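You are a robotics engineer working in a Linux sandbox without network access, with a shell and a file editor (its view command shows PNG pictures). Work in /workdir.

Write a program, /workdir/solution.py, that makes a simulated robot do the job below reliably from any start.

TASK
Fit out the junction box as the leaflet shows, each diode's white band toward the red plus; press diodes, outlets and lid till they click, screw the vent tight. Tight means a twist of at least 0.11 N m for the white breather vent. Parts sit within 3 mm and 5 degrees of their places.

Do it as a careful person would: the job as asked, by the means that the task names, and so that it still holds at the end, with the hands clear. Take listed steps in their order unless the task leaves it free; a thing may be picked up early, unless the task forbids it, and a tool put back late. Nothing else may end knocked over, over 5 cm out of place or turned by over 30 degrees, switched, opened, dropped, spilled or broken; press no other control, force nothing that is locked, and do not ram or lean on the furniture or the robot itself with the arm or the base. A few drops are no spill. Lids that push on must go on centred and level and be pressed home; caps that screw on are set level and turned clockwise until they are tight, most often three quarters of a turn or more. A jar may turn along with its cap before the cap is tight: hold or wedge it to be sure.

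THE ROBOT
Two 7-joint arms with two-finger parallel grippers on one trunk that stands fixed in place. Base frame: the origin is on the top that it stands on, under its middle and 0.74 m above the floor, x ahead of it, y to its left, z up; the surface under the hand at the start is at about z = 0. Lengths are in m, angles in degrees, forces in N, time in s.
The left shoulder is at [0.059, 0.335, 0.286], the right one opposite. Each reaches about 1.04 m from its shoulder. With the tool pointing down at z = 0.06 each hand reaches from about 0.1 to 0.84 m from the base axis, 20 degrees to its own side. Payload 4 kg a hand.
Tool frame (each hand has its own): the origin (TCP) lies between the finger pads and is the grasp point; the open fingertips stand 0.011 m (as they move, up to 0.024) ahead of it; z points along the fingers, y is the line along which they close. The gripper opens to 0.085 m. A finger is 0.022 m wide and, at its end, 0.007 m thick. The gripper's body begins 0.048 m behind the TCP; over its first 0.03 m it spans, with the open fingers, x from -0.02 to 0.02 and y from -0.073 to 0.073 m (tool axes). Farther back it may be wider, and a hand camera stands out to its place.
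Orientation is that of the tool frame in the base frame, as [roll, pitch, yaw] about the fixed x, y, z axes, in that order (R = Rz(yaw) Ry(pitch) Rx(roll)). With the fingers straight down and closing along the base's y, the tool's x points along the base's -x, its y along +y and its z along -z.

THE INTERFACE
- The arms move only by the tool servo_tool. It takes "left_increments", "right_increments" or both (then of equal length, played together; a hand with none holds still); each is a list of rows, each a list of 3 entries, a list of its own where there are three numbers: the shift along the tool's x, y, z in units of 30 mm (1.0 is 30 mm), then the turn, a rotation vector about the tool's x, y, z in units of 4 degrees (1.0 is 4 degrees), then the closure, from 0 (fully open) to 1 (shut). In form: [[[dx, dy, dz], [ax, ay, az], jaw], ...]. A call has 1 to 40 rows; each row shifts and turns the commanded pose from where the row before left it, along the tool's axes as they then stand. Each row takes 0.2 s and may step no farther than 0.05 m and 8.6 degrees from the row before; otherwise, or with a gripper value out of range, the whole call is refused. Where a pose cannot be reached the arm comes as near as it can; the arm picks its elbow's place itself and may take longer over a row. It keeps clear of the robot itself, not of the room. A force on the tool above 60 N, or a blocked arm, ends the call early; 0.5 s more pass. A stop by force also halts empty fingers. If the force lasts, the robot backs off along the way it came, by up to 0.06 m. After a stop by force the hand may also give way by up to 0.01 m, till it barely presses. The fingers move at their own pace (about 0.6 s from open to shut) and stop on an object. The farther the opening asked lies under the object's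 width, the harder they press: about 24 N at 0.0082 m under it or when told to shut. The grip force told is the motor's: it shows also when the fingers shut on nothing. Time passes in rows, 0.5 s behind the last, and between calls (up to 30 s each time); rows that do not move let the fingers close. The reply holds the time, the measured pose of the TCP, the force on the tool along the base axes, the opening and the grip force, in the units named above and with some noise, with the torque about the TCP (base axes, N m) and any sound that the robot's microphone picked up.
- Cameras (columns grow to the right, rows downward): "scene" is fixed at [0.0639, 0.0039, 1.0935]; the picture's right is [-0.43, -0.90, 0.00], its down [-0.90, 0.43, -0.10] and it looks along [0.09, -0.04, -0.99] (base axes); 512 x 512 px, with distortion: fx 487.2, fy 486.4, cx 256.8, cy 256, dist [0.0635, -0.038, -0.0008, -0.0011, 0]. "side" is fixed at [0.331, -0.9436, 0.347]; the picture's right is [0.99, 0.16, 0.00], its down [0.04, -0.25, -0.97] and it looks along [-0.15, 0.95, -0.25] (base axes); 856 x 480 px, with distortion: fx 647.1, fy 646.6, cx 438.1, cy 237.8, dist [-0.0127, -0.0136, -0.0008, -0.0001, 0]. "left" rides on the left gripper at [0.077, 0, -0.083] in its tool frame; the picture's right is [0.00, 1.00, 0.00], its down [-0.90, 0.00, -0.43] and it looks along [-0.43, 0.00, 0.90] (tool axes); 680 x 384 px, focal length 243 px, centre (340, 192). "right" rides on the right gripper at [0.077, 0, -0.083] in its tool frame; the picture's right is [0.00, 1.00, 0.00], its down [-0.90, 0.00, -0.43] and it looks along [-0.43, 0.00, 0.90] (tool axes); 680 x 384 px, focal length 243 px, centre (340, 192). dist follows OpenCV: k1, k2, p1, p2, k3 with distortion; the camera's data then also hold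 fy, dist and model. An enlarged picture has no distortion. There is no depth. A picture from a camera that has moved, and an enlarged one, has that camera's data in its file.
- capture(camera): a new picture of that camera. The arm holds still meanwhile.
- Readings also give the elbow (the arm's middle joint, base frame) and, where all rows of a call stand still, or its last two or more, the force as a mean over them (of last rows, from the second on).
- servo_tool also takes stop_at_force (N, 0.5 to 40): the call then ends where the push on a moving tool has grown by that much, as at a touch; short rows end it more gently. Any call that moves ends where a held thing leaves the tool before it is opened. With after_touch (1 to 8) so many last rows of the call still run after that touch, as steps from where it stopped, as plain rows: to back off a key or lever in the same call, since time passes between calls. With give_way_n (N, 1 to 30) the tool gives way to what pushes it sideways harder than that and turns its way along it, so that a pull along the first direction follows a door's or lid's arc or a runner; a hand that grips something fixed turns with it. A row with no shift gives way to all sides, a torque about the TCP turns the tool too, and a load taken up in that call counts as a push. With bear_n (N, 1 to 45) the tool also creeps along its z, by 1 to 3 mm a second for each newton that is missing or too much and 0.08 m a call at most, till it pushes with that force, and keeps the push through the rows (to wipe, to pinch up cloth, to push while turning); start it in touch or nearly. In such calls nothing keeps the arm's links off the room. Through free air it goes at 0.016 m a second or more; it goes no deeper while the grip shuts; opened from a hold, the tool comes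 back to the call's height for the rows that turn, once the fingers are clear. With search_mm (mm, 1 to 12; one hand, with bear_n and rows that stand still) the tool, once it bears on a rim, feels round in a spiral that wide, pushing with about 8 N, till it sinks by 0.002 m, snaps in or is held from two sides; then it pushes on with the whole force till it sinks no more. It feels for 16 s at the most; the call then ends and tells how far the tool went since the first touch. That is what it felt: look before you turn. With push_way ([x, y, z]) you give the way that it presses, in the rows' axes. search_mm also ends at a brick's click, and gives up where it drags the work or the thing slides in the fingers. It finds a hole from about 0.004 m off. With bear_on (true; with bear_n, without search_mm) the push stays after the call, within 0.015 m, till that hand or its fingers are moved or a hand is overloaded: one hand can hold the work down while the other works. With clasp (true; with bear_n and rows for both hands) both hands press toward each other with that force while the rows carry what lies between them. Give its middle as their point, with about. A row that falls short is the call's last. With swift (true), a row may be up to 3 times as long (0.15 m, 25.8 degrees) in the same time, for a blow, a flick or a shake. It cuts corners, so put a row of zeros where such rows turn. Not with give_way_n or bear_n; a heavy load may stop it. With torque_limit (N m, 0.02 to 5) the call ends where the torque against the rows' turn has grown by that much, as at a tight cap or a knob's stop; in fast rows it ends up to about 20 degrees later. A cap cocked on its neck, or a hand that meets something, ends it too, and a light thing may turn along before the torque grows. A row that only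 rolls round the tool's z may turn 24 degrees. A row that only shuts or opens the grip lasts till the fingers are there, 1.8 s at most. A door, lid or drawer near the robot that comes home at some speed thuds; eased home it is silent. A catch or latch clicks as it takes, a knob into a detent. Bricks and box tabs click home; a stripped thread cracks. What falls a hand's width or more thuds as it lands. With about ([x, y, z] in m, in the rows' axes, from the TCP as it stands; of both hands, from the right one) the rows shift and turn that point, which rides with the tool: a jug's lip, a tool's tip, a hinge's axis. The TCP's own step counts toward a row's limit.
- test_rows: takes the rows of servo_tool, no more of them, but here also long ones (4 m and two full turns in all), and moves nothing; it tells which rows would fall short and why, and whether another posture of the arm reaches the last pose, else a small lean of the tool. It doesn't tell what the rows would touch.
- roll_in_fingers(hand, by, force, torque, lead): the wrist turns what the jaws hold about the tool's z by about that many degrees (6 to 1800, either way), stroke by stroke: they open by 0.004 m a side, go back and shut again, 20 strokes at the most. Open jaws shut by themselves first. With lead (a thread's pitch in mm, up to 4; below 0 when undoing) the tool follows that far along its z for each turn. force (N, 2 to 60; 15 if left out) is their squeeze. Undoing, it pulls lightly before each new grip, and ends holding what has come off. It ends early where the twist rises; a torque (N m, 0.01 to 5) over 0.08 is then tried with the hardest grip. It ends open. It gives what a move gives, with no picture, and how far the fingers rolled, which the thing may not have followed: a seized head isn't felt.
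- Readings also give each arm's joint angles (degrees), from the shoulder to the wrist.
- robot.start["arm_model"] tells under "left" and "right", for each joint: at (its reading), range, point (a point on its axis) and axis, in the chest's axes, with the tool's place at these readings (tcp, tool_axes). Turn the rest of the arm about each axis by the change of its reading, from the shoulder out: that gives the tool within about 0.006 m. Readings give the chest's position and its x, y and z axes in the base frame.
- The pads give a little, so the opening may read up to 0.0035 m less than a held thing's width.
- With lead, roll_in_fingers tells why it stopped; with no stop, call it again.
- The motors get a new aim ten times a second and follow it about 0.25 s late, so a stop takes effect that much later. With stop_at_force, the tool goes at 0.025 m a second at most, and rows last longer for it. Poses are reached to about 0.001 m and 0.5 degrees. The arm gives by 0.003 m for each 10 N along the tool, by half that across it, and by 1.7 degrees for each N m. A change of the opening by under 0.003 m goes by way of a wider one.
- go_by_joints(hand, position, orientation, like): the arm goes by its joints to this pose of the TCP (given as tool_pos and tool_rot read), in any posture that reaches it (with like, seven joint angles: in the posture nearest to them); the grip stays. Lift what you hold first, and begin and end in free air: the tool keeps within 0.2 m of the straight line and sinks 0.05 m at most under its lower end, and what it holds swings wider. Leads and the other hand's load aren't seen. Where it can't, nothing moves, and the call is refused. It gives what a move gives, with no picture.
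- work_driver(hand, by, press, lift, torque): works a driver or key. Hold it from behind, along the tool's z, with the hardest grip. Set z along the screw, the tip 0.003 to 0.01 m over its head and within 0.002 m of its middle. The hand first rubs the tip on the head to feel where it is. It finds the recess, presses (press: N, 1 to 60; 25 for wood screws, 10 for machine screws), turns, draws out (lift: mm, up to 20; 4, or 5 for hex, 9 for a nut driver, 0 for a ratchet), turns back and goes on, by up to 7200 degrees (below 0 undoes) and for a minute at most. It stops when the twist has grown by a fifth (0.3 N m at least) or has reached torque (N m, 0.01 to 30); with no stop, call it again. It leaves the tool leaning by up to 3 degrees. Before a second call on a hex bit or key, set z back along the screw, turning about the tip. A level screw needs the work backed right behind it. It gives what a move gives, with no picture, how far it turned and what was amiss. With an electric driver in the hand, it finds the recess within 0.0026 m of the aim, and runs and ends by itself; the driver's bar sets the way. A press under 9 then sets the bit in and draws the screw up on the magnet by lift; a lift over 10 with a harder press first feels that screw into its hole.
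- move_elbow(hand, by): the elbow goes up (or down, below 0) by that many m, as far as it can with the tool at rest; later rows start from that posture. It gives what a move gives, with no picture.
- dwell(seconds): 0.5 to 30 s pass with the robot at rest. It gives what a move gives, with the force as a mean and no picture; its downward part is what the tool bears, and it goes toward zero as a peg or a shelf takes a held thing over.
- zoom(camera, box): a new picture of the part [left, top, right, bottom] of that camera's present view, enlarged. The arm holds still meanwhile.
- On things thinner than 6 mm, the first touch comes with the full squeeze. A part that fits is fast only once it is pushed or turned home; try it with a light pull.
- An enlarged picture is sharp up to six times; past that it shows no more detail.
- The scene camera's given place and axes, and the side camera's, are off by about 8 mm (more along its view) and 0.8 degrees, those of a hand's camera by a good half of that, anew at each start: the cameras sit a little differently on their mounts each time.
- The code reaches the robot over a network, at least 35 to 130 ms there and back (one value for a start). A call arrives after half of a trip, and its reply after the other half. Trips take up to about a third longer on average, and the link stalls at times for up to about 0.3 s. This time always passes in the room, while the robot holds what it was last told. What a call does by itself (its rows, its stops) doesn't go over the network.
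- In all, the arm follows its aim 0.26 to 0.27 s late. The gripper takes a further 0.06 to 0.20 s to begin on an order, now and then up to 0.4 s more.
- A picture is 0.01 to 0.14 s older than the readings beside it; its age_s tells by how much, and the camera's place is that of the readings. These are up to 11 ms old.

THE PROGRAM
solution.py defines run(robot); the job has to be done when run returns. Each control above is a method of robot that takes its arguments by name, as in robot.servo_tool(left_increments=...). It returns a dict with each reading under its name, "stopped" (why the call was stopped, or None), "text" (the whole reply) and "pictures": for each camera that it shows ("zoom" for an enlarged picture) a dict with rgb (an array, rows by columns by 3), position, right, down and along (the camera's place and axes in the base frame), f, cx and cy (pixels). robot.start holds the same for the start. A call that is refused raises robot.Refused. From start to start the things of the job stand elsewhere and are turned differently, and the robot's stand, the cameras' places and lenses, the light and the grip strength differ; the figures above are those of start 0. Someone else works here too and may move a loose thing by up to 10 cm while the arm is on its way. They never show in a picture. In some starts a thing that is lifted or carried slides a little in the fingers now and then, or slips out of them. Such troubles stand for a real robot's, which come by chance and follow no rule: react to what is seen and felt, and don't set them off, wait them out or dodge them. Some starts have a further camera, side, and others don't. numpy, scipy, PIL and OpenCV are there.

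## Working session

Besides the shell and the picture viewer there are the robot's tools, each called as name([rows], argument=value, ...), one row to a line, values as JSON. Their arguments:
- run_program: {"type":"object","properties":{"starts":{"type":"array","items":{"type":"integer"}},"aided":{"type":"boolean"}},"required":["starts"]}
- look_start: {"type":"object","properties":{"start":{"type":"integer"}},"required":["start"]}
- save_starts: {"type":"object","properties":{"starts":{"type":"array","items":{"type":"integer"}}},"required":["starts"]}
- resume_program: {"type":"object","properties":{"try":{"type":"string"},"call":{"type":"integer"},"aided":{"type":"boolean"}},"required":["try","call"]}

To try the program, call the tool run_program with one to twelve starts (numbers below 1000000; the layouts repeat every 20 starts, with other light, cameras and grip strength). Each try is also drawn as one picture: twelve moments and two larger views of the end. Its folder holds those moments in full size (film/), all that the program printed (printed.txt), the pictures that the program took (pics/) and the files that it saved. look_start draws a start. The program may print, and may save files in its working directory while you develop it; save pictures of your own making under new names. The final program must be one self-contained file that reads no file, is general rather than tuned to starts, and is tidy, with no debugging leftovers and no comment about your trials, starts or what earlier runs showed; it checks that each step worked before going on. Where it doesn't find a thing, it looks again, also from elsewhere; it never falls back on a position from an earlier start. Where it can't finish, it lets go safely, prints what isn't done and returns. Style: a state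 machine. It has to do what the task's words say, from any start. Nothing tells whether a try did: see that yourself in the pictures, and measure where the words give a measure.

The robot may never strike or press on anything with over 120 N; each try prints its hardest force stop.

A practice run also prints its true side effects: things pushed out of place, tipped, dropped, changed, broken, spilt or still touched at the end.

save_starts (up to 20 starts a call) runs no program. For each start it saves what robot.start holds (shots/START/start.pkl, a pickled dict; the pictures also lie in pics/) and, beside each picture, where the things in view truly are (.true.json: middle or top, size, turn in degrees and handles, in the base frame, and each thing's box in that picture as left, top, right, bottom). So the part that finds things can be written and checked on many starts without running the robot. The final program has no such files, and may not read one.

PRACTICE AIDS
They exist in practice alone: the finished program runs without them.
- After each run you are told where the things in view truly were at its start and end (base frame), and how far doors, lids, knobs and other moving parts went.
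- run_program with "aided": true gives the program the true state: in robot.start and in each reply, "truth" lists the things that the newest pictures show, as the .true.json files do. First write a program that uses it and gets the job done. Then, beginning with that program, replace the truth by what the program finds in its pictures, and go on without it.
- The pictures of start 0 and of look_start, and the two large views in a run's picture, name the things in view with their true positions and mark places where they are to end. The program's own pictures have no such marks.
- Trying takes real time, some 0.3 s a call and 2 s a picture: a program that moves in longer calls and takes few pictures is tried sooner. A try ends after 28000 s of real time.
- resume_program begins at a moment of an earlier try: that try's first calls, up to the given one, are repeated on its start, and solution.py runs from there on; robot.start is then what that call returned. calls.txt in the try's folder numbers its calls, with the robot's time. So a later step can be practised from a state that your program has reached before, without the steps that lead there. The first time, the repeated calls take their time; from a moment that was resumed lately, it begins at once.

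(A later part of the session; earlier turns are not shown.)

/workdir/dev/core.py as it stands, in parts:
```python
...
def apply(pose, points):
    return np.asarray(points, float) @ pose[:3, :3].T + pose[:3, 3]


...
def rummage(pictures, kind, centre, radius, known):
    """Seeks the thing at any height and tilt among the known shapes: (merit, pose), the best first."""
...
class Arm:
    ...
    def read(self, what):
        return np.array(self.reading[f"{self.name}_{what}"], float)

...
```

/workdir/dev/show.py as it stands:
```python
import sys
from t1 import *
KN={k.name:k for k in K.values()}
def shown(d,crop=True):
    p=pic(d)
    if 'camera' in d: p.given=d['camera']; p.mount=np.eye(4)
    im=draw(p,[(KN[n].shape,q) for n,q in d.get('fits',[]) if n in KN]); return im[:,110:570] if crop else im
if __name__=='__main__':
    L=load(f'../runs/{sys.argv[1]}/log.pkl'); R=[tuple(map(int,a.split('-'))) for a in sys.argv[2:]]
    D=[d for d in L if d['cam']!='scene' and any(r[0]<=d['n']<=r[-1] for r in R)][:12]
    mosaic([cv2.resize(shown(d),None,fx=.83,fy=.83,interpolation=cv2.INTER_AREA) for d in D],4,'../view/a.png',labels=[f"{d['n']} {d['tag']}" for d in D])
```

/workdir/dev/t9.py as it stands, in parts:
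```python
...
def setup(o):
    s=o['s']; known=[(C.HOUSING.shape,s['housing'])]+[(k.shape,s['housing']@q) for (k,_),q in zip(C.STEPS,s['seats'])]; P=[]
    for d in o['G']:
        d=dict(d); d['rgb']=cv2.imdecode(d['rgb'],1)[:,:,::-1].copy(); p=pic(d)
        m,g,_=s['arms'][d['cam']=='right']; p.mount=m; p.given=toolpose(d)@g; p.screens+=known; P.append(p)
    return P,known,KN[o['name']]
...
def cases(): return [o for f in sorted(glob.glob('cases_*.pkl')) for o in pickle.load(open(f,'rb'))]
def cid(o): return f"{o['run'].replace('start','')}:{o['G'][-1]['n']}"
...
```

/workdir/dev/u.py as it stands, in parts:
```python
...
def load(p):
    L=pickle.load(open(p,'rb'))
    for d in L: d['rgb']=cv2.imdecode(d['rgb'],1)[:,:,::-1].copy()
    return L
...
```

```bash
cd /workdir && python3 - <<'E'
import json,glob,numpy as np
for s in range(20):
    T={}
    for f in glob.glob(f'shots/{s}/pics/*.true.json'):
        d=json.load(open(f))
        for t in (d if isinstance(d,list) else d.get('things',[])):
            c=t.get('centre') or t.get('middle') or t.get('top')
            T[(t['name'],tuple(c))]=t
    h=[np.array(c)*1000 for (n,c) in T if 'housing' in n][0]
    parts=[(n,np.array(c)*1000) for (n,c) in T if any(k in n for k in ('terminal block','bypass','cable outlet','finned','breather'))]
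    far=max(np.linalg.norm((c-h)[:2]) for n,c in parts)
    P=np.array([c for n,c in parts])
    oth=[(n[:14],(np.array(c)*1000-h*(1,1,0)).round().astype(int).tolist(),(np.array(t['size'])*1000).round().astype(int).tolist()) for (n,c),t in T.items() if c[2]>0.025]
    print(s,h[:2].round(),'far %d'%far,'x',P[:,0].min().round(),(P[:,0].max()-h[0]).round(),'y',(P[:,1].min()-h[1]).round(),(P[:,1].max()-h[1]).round(),oth if s<3 else [o[:2] for o in oth if 'leaflet' not in o[0]])
E
```

```text
0 [378. -80.] far 391 x 80.0 134.0 y -203.0 323.0 [('roller leaflet', [259, 560, 133], [420, 193, 265])]
1 [328. -30.] far 342 x 49.0 121.0 y -323.0 307.0 [('roller leaflet', [258, 560, 133], [420, 193, 265]), ('junction box l', [259, 0, 133], [420, 193, 265])]
2 [378. -80.] far 344 x 106.0 115.0 y -326.0 335.0 [('junction box l', [259, 0, 133], [420, 193, 265]), ('roller leaflet', [259, 560, 133], [420, 193, 265])]
3 [378. -80.] far 289 x 129.0 111.0 y -224.0 257.0 [('junction box l', [259, 0, 133])]
4 [378. -80.] far 380 x 105.0 106.0 y -269.0 344.0 [('junction box l', [238, 23, 133])]
5 [378. -80.] far 354 x 105.0 79.0 y -306.0 235.0 [('junction box l', [227, 17, 133])]
6 [378.  20.] far 327 x 174.0 124.0 y -264.0 321.0 [('junction box l', [259, 0, 133])]
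7 [378. -80.] far 378 x 93.0 125.0 y -307.0 330.0 [('junction box l', [259, 0, 133])]
8 [378.  20.] far 336 x 113.0 118.0 y -256.0 323.0 []Traceback (most recent call last):
  File "<stdin>", line 9, in <module>
IndexError: list index out of range
```

```bash
cd /workdir/dev && cat t12.py && OMP_NUM_THREADS=1 python3 t12.py 020_start0 020_start19 020_start4 020_start15
```

```text
from show import *
def scene(run):
    L=[d for d in pickle.load(open(f'../runs/{run}/log.pkl','rb')) if d['cam']=='scene'][:9]
    for d in L: d['rgb']=cv2.imdecode(d['rgb'],1)[:,:,::-1].copy()
    w=dict(L[4]); sc=179/512; w.update(f=L[4]['f']*sc,cx=166+L[4]['cx']*sc,cy=166+L[4]['cy']*sc,rgb=np.zeros((512,512,3)))
    class R:
        start={'pictures':{'scene':w}}; it=iter(L)
        def zoom(self,**k): return {'pictures':{'zoom':next(self.it)}}
    S=pickle.load(open(f'../runs/{run}/snaps.pkl','rb')); s=[S[k] for k in sorted(S) if S[k]['state']=='find'][0]
    return C.overview(R(),s['scene_mount']),s
if __name__=='__main__':
    ims=[]
    for run in sys.argv[1:]:
        p,s=scene(run); b=C.Bench(p,s['housing']); pa=b.gaps.patch
        G=C.square(np.array([300,0,0.]),400,2); im=C.sample(p.rgb,p.project(G))[:,:,::-1].astype(np.uint8); h=b.heights.at(G)
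        for lv,col in((1,(0,255,0)),(100,(0,255,255)),(200,(0,0,255))): cv2.drawContours(im,cv2.findContours((h>lv).astype(np.uint8),1,1)[0],-1,col,1)
        im=np.ascontiguousarray(im.transpose(1,0,2)[::-1,::-1])[150:650,20:780]
        for y in range(-700,701,100): cv2.putText(im,str(y),(380-y//2-10,495),0,.35,(0,0,255))
        for x in range(-100,801,100): cv2.putText(im,str(x),(0,400-x//2+3),0,.35,(0,0,255))
        ims.append(im)
    mosaic(ims,2,'../view/a.png',labels=sys.argv[1:])
```

View /workdir/view/a.png

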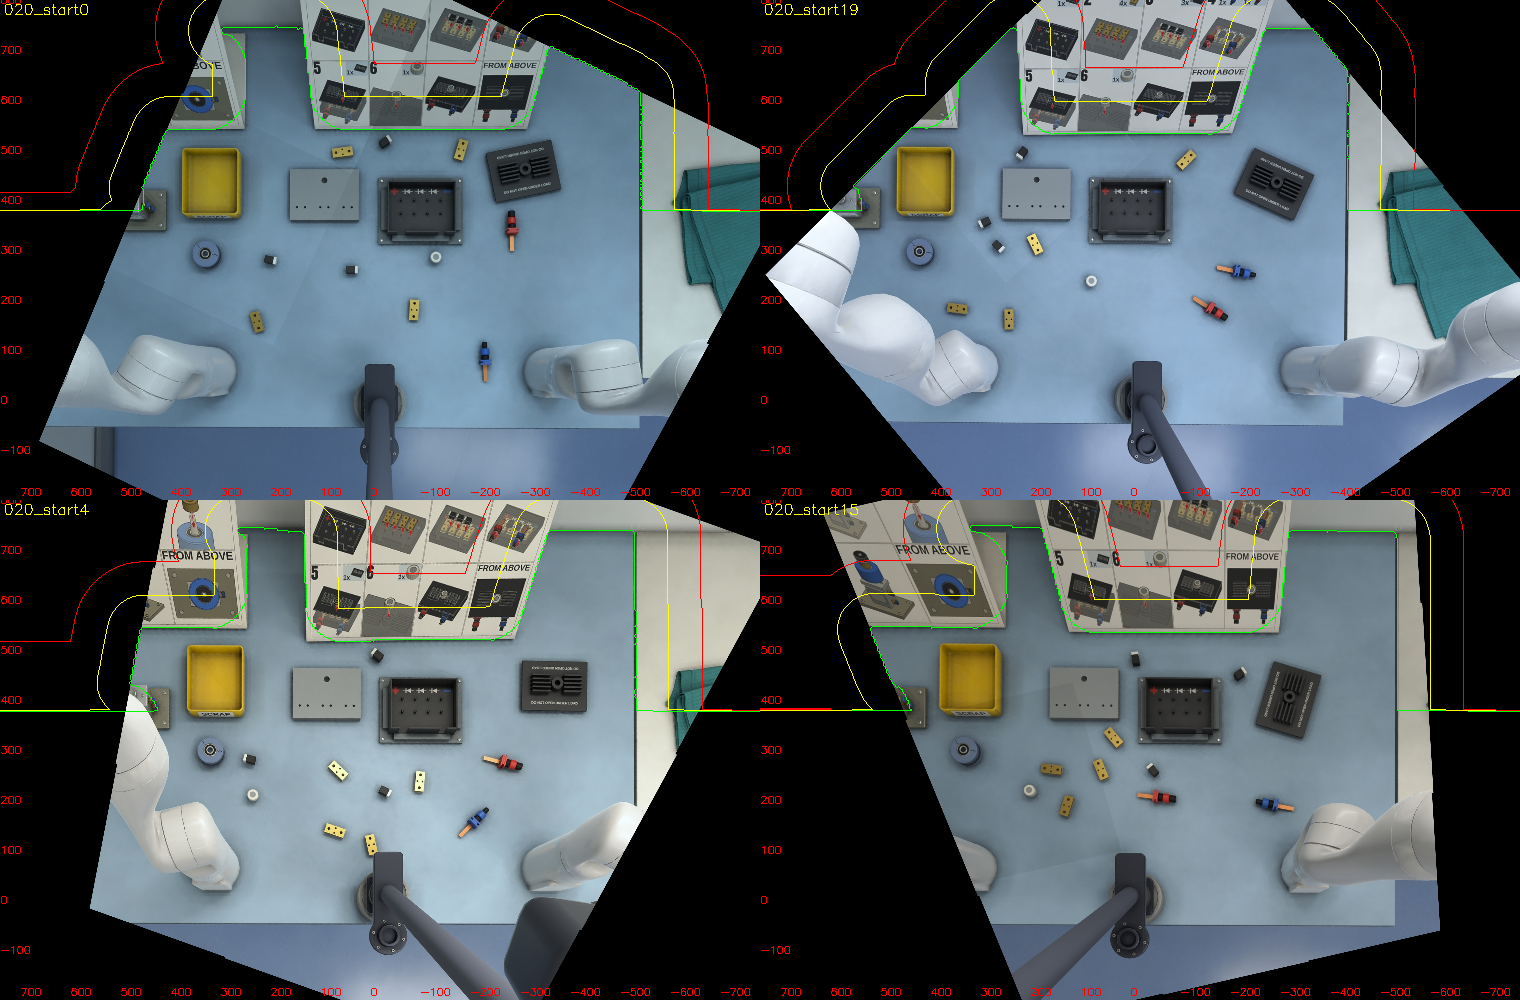

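```bash
cd /workdir && python3 - <<'E'
import re,glob,collections,numpy as np
D=collections.defaultdict(list)
for f in glob.glob('runs/0[12]*/trace.txt'):
    if f[5:8]<'015': continue
    L=open(f).read().split('\n')
    for i,l in enumerate(L):
        if l.startswith('   grip ') and not L[i-1].startswith('!!'):
            w=float(l.split()[2])
            mv=[x for x in L[max(0,i-8):i] if x.startswith(' #') and ' w ' in x][-2:]
            r=[]
            for x in mv:
                F=eval(re.search(r'F (\[.*?\])',x)[1]); M=eval(re.search(r'M (\[.*?\])',x)[1]); o=float(re.search(r' w ([\d.]+)',x)[1])
                r+=[o-w,np.hypot(*F[:2]),np.linalg.norm(M)]
            D[w].append(r)
for w,v in sorted(D.items()):
    v=np.array(v); print(w,len(v),'min',v.min(0).round(2),'med',np.median(v,0).round(2),'max',v.max(0).round(2))
E
sleep 400; cat /tmp/t9_close.txt
```

```text
10.0 1 min [0.   0.5  0.07 0.   0.92 0.04] med [0.   0.5  0.07 0.   0.92 0.04] max [0.   0.5  0.07 0.   0.92 0.04]
14.0 61 min [-0.3   0.2   0.01 -0.3   0.    0.01] med [0.   0.71 0.03 0.   0.57 0.03] max [0.4  1.91 0.07 0.4  1.4  0.06]
17.8 21 min [0.   0.14 0.02 0.   0.2  0.02] med [0.2  0.5  0.03 0.2  0.61 0.03] max [0.6  1.3  0.08 0.6  1.22 0.06]
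18.0 26 min [-0.4   0.14  0.01 -0.4   0.1   0.01] med [0.   0.52 0.03 0.   0.71 0.04] max [0.3  1.53 0.06 0.3  1.32 0.06]
19.0 27 min [-0.5   0.1   0.01 -0.5   0.22  0.  ] med [-0.2   0.45  0.03 -0.2   0.6   0.03] max [0.3  1.25 0.06 0.3  1.7  0.07]
21.7 7 min [-0.4   0.36  0.02 -0.4   0.14  0.02] med [-0.1   0.73  0.04 -0.1   0.67  0.04] max [0.2  1.43 0.05 0.2  0.81 0.05]
23.0 21 min [-0.4   0.14  0.01 -0.4   0.1   0.01] med [-0.1   0.57  0.03 -0.1   0.57  0.03] max [0.3  1.41 0.09 0.3  1.17 0.05]
23.4 8 min [-0.7   0.22  0.04 -0.7   0.1   0.01] med [-0.55  0.73  0.08 -0.55  0.56  0.03] max [-0.1   1.2   0.19 -0.1   1.04  0.05]
40.0 117 min [-0.5   0.1   0.01 -0.5   0.    0.01] med [0.   0.54 0.03 0.   0.58 0.03] max [0.4  1.92 0.06 0.4  1.57 0.07]
78.0 2 min [-0.2   0.22  0.01 -0.2   0.58  0.02] med [-0.05  0.45  0.04 -0.05  0.67  0.03] max [0.1  0.67 0.07 0.1  0.76 0.03]
POS 40 right 40 0.88 0.87 0.69 0.95 0.66 0.65 1.28 1.17 1.14 0.70 1.01 1.00 0.93 0.92 0.91 0.91 0.91 0.62 1.20 1.02 0.87 1.06 0.93 0.98 0.75 0.69 0.71 0.60 0.62 0.55 0.40 0.49 0.70 0.91 0.80 0.75 0.65 0.72 0.68 0.63
NEG 59 [(0.52, '020_19:212'), (0.49, '020_19:297'), (0.48, '020_8:193'), (0.46, '019_1:335'), (0.45, '020_2:403'), (0.43, '020_17:480'), (0.4, '020_15:573'), (0.38, '020_3:452')] t 7.757575757575758
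```

View /workdir/view/a.png

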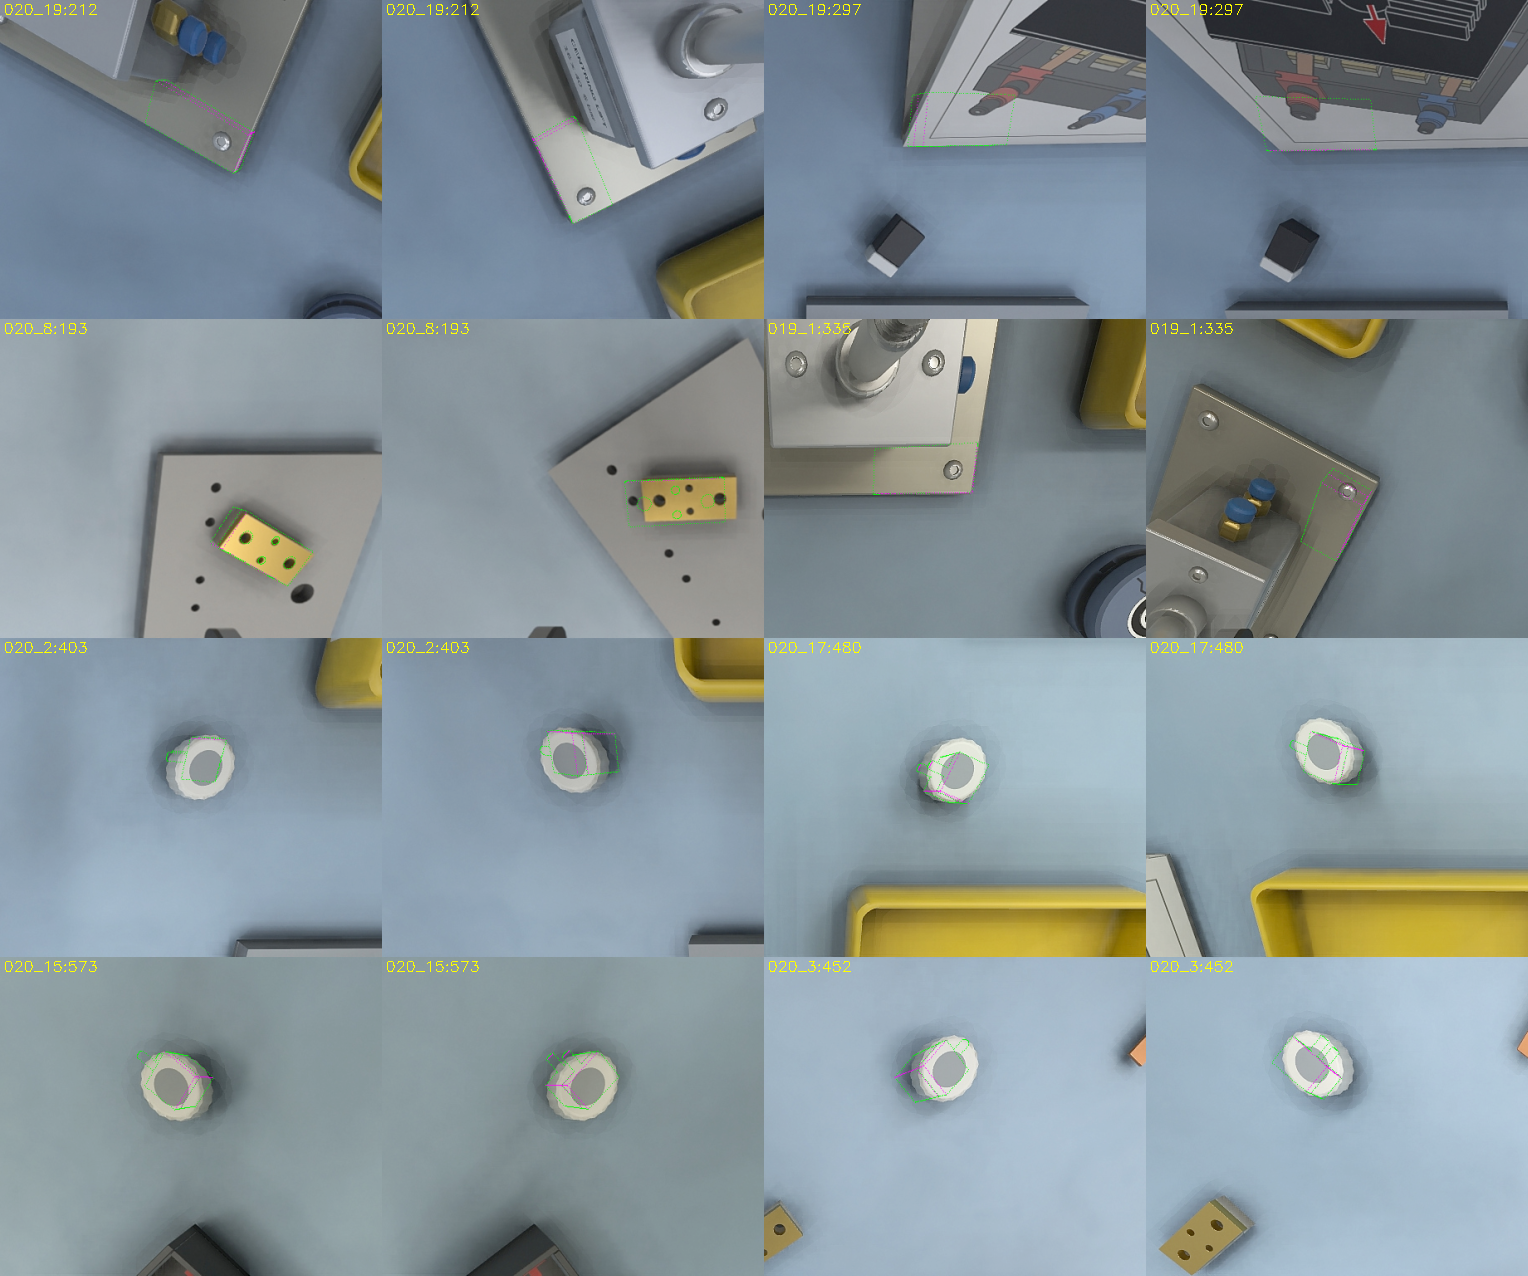

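```bash
cd /workdir/dev && cp t9.pkl t9_close.pkl && python3 - <<'E'
import pickle
R=pickle.load(open('t9.pkl','rb'))
print([(r['id'],r['name'][:5],float(r['good']),float(r['bad'])) for r in R if r['near'] and r['good']<0.67])
print(sorted([float(r['bad']) for r in R if not r['near']])[::-1])
E
(OMP_NUM_THREADS=1 python3 t9.py wide > /tmp/t9_wide.txt 2>&1 &)
```

```text
[('019_13:194', 'termi', 0.66, 0.52), ('019_13:208', 'termi', 0.65, 0.52), ('019_6:77', 'termi', 0.62, 0.6), ('020_15:433', 'diode', 0.6, 0.5), ('020_15:440', 'diode', 0.62, 0.48), ('020_15:719', 'diode', 0.55, 0.49), ('020_2:332', 'diode', 0.4, 0.34), ('020_2:373', 'diode', 0.49, 0.43), ('020_4:239', 'diode', 0.65, 0.54), ('020_8:474', 'red o', 0.63, 0.32)]
[0.52, 0.49, 0.48, 0.46, 0.45, 0.43, 0.4, 0.38, 0.33, 0.31, 0.31, 0.28, 0.25, 0.25, 0.25, 0.25, 0.24, 0.24, 0.24, 0.21, 0.19, 0.19, 0.18, 0.16, 0.16, 0.15, 0.13, 0.13, 0.13, 0.05, 0.0, 0.0, 0.0, 0.0, 0.0, 0.0, 0.0, 0.0, 0.0, 0.0, 0.0, 0.0, 0.0, 0.0, 0.0, 0.0, 0.0, 0.0, 0.0, 0.0, 0.0, 0.0, 0.0, 0.0, 0.0, 0.0, 0.0, 0.0, 0.0]
```

```bash
cd /workdir/dev && cat > /tmp/q.py <<'E'
from t9 import *
o=[o for o in cases() if cid(o)=='020_8:193'][0]
print(o['c'],o['r'],o['T'])
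for d in o['G']: print([(np.array(t['centre'])*1000).round() for t in d['truth'] if 'terminal' in t['name']])
P,known,kind=setup(o)
for r in (30,40):
    S=C.rummage(P,kind,o['c'],r,known); print([(round(m,2),C.apply(q,kind.middle).round()) for m,q in S[:4]])
E
OMP_NUM_THREADS=1 PYTHONPATH=. python3 /tmp/q.py
```

```text
Traceback (most recent call last):
  File "/tmp/q.py", line 1, in <module>
    from t9 import *
  File "/workdir/dev/t9.py", line 1, in <module>
    from show import *
  File "/workdir/dev/show.py", line 2, in <module>
    from t1 import *
  File "/workdir/dev/t1.py", line 1, in <module>
    from u import *
  File "/workdir/dev/u.py", line 1, in <module>
    import pickle,cv2,sys,numpy as np
ModuleNotFoundError: No module named 'cv2'
```

```bash
cd /workdir/dev && cp /tmp/q.py q.py && OMP_NUM_THREADS=1 python3 q.py
```

```text
[368.996 269.443  20.096] 37.49444375840399 [(array([407., 237.,  17.]), 0)]
[array([385.,  33.,  15.]), array([384.,  59.,  15.]), array([407., 237.,  17.]), array([384.,   7.,  15.])]
[array([385.,  33.,  15.]), array([384.,  59.,  15.]), array([407., 237.,  17.]), array([384.,   7.,  15.])]
[(np.float64(0.48), array([402., 240.,  25.])), (np.float64(0.46), array([402., 240.,  21.])), (np.float64(0.37), array([403., 240.,  24.])), (np.float64(0.37), array([399., 243.,  27.]))]
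[(np.float64(0.88), array([407., 237.,  18.])), (np.float64(0.88), array([407., 237.,  18.])), (np.float64(0.88), array([407., 237.,  18.])), (np.float64(0.88), array([407., 237.,  18.]))]
```

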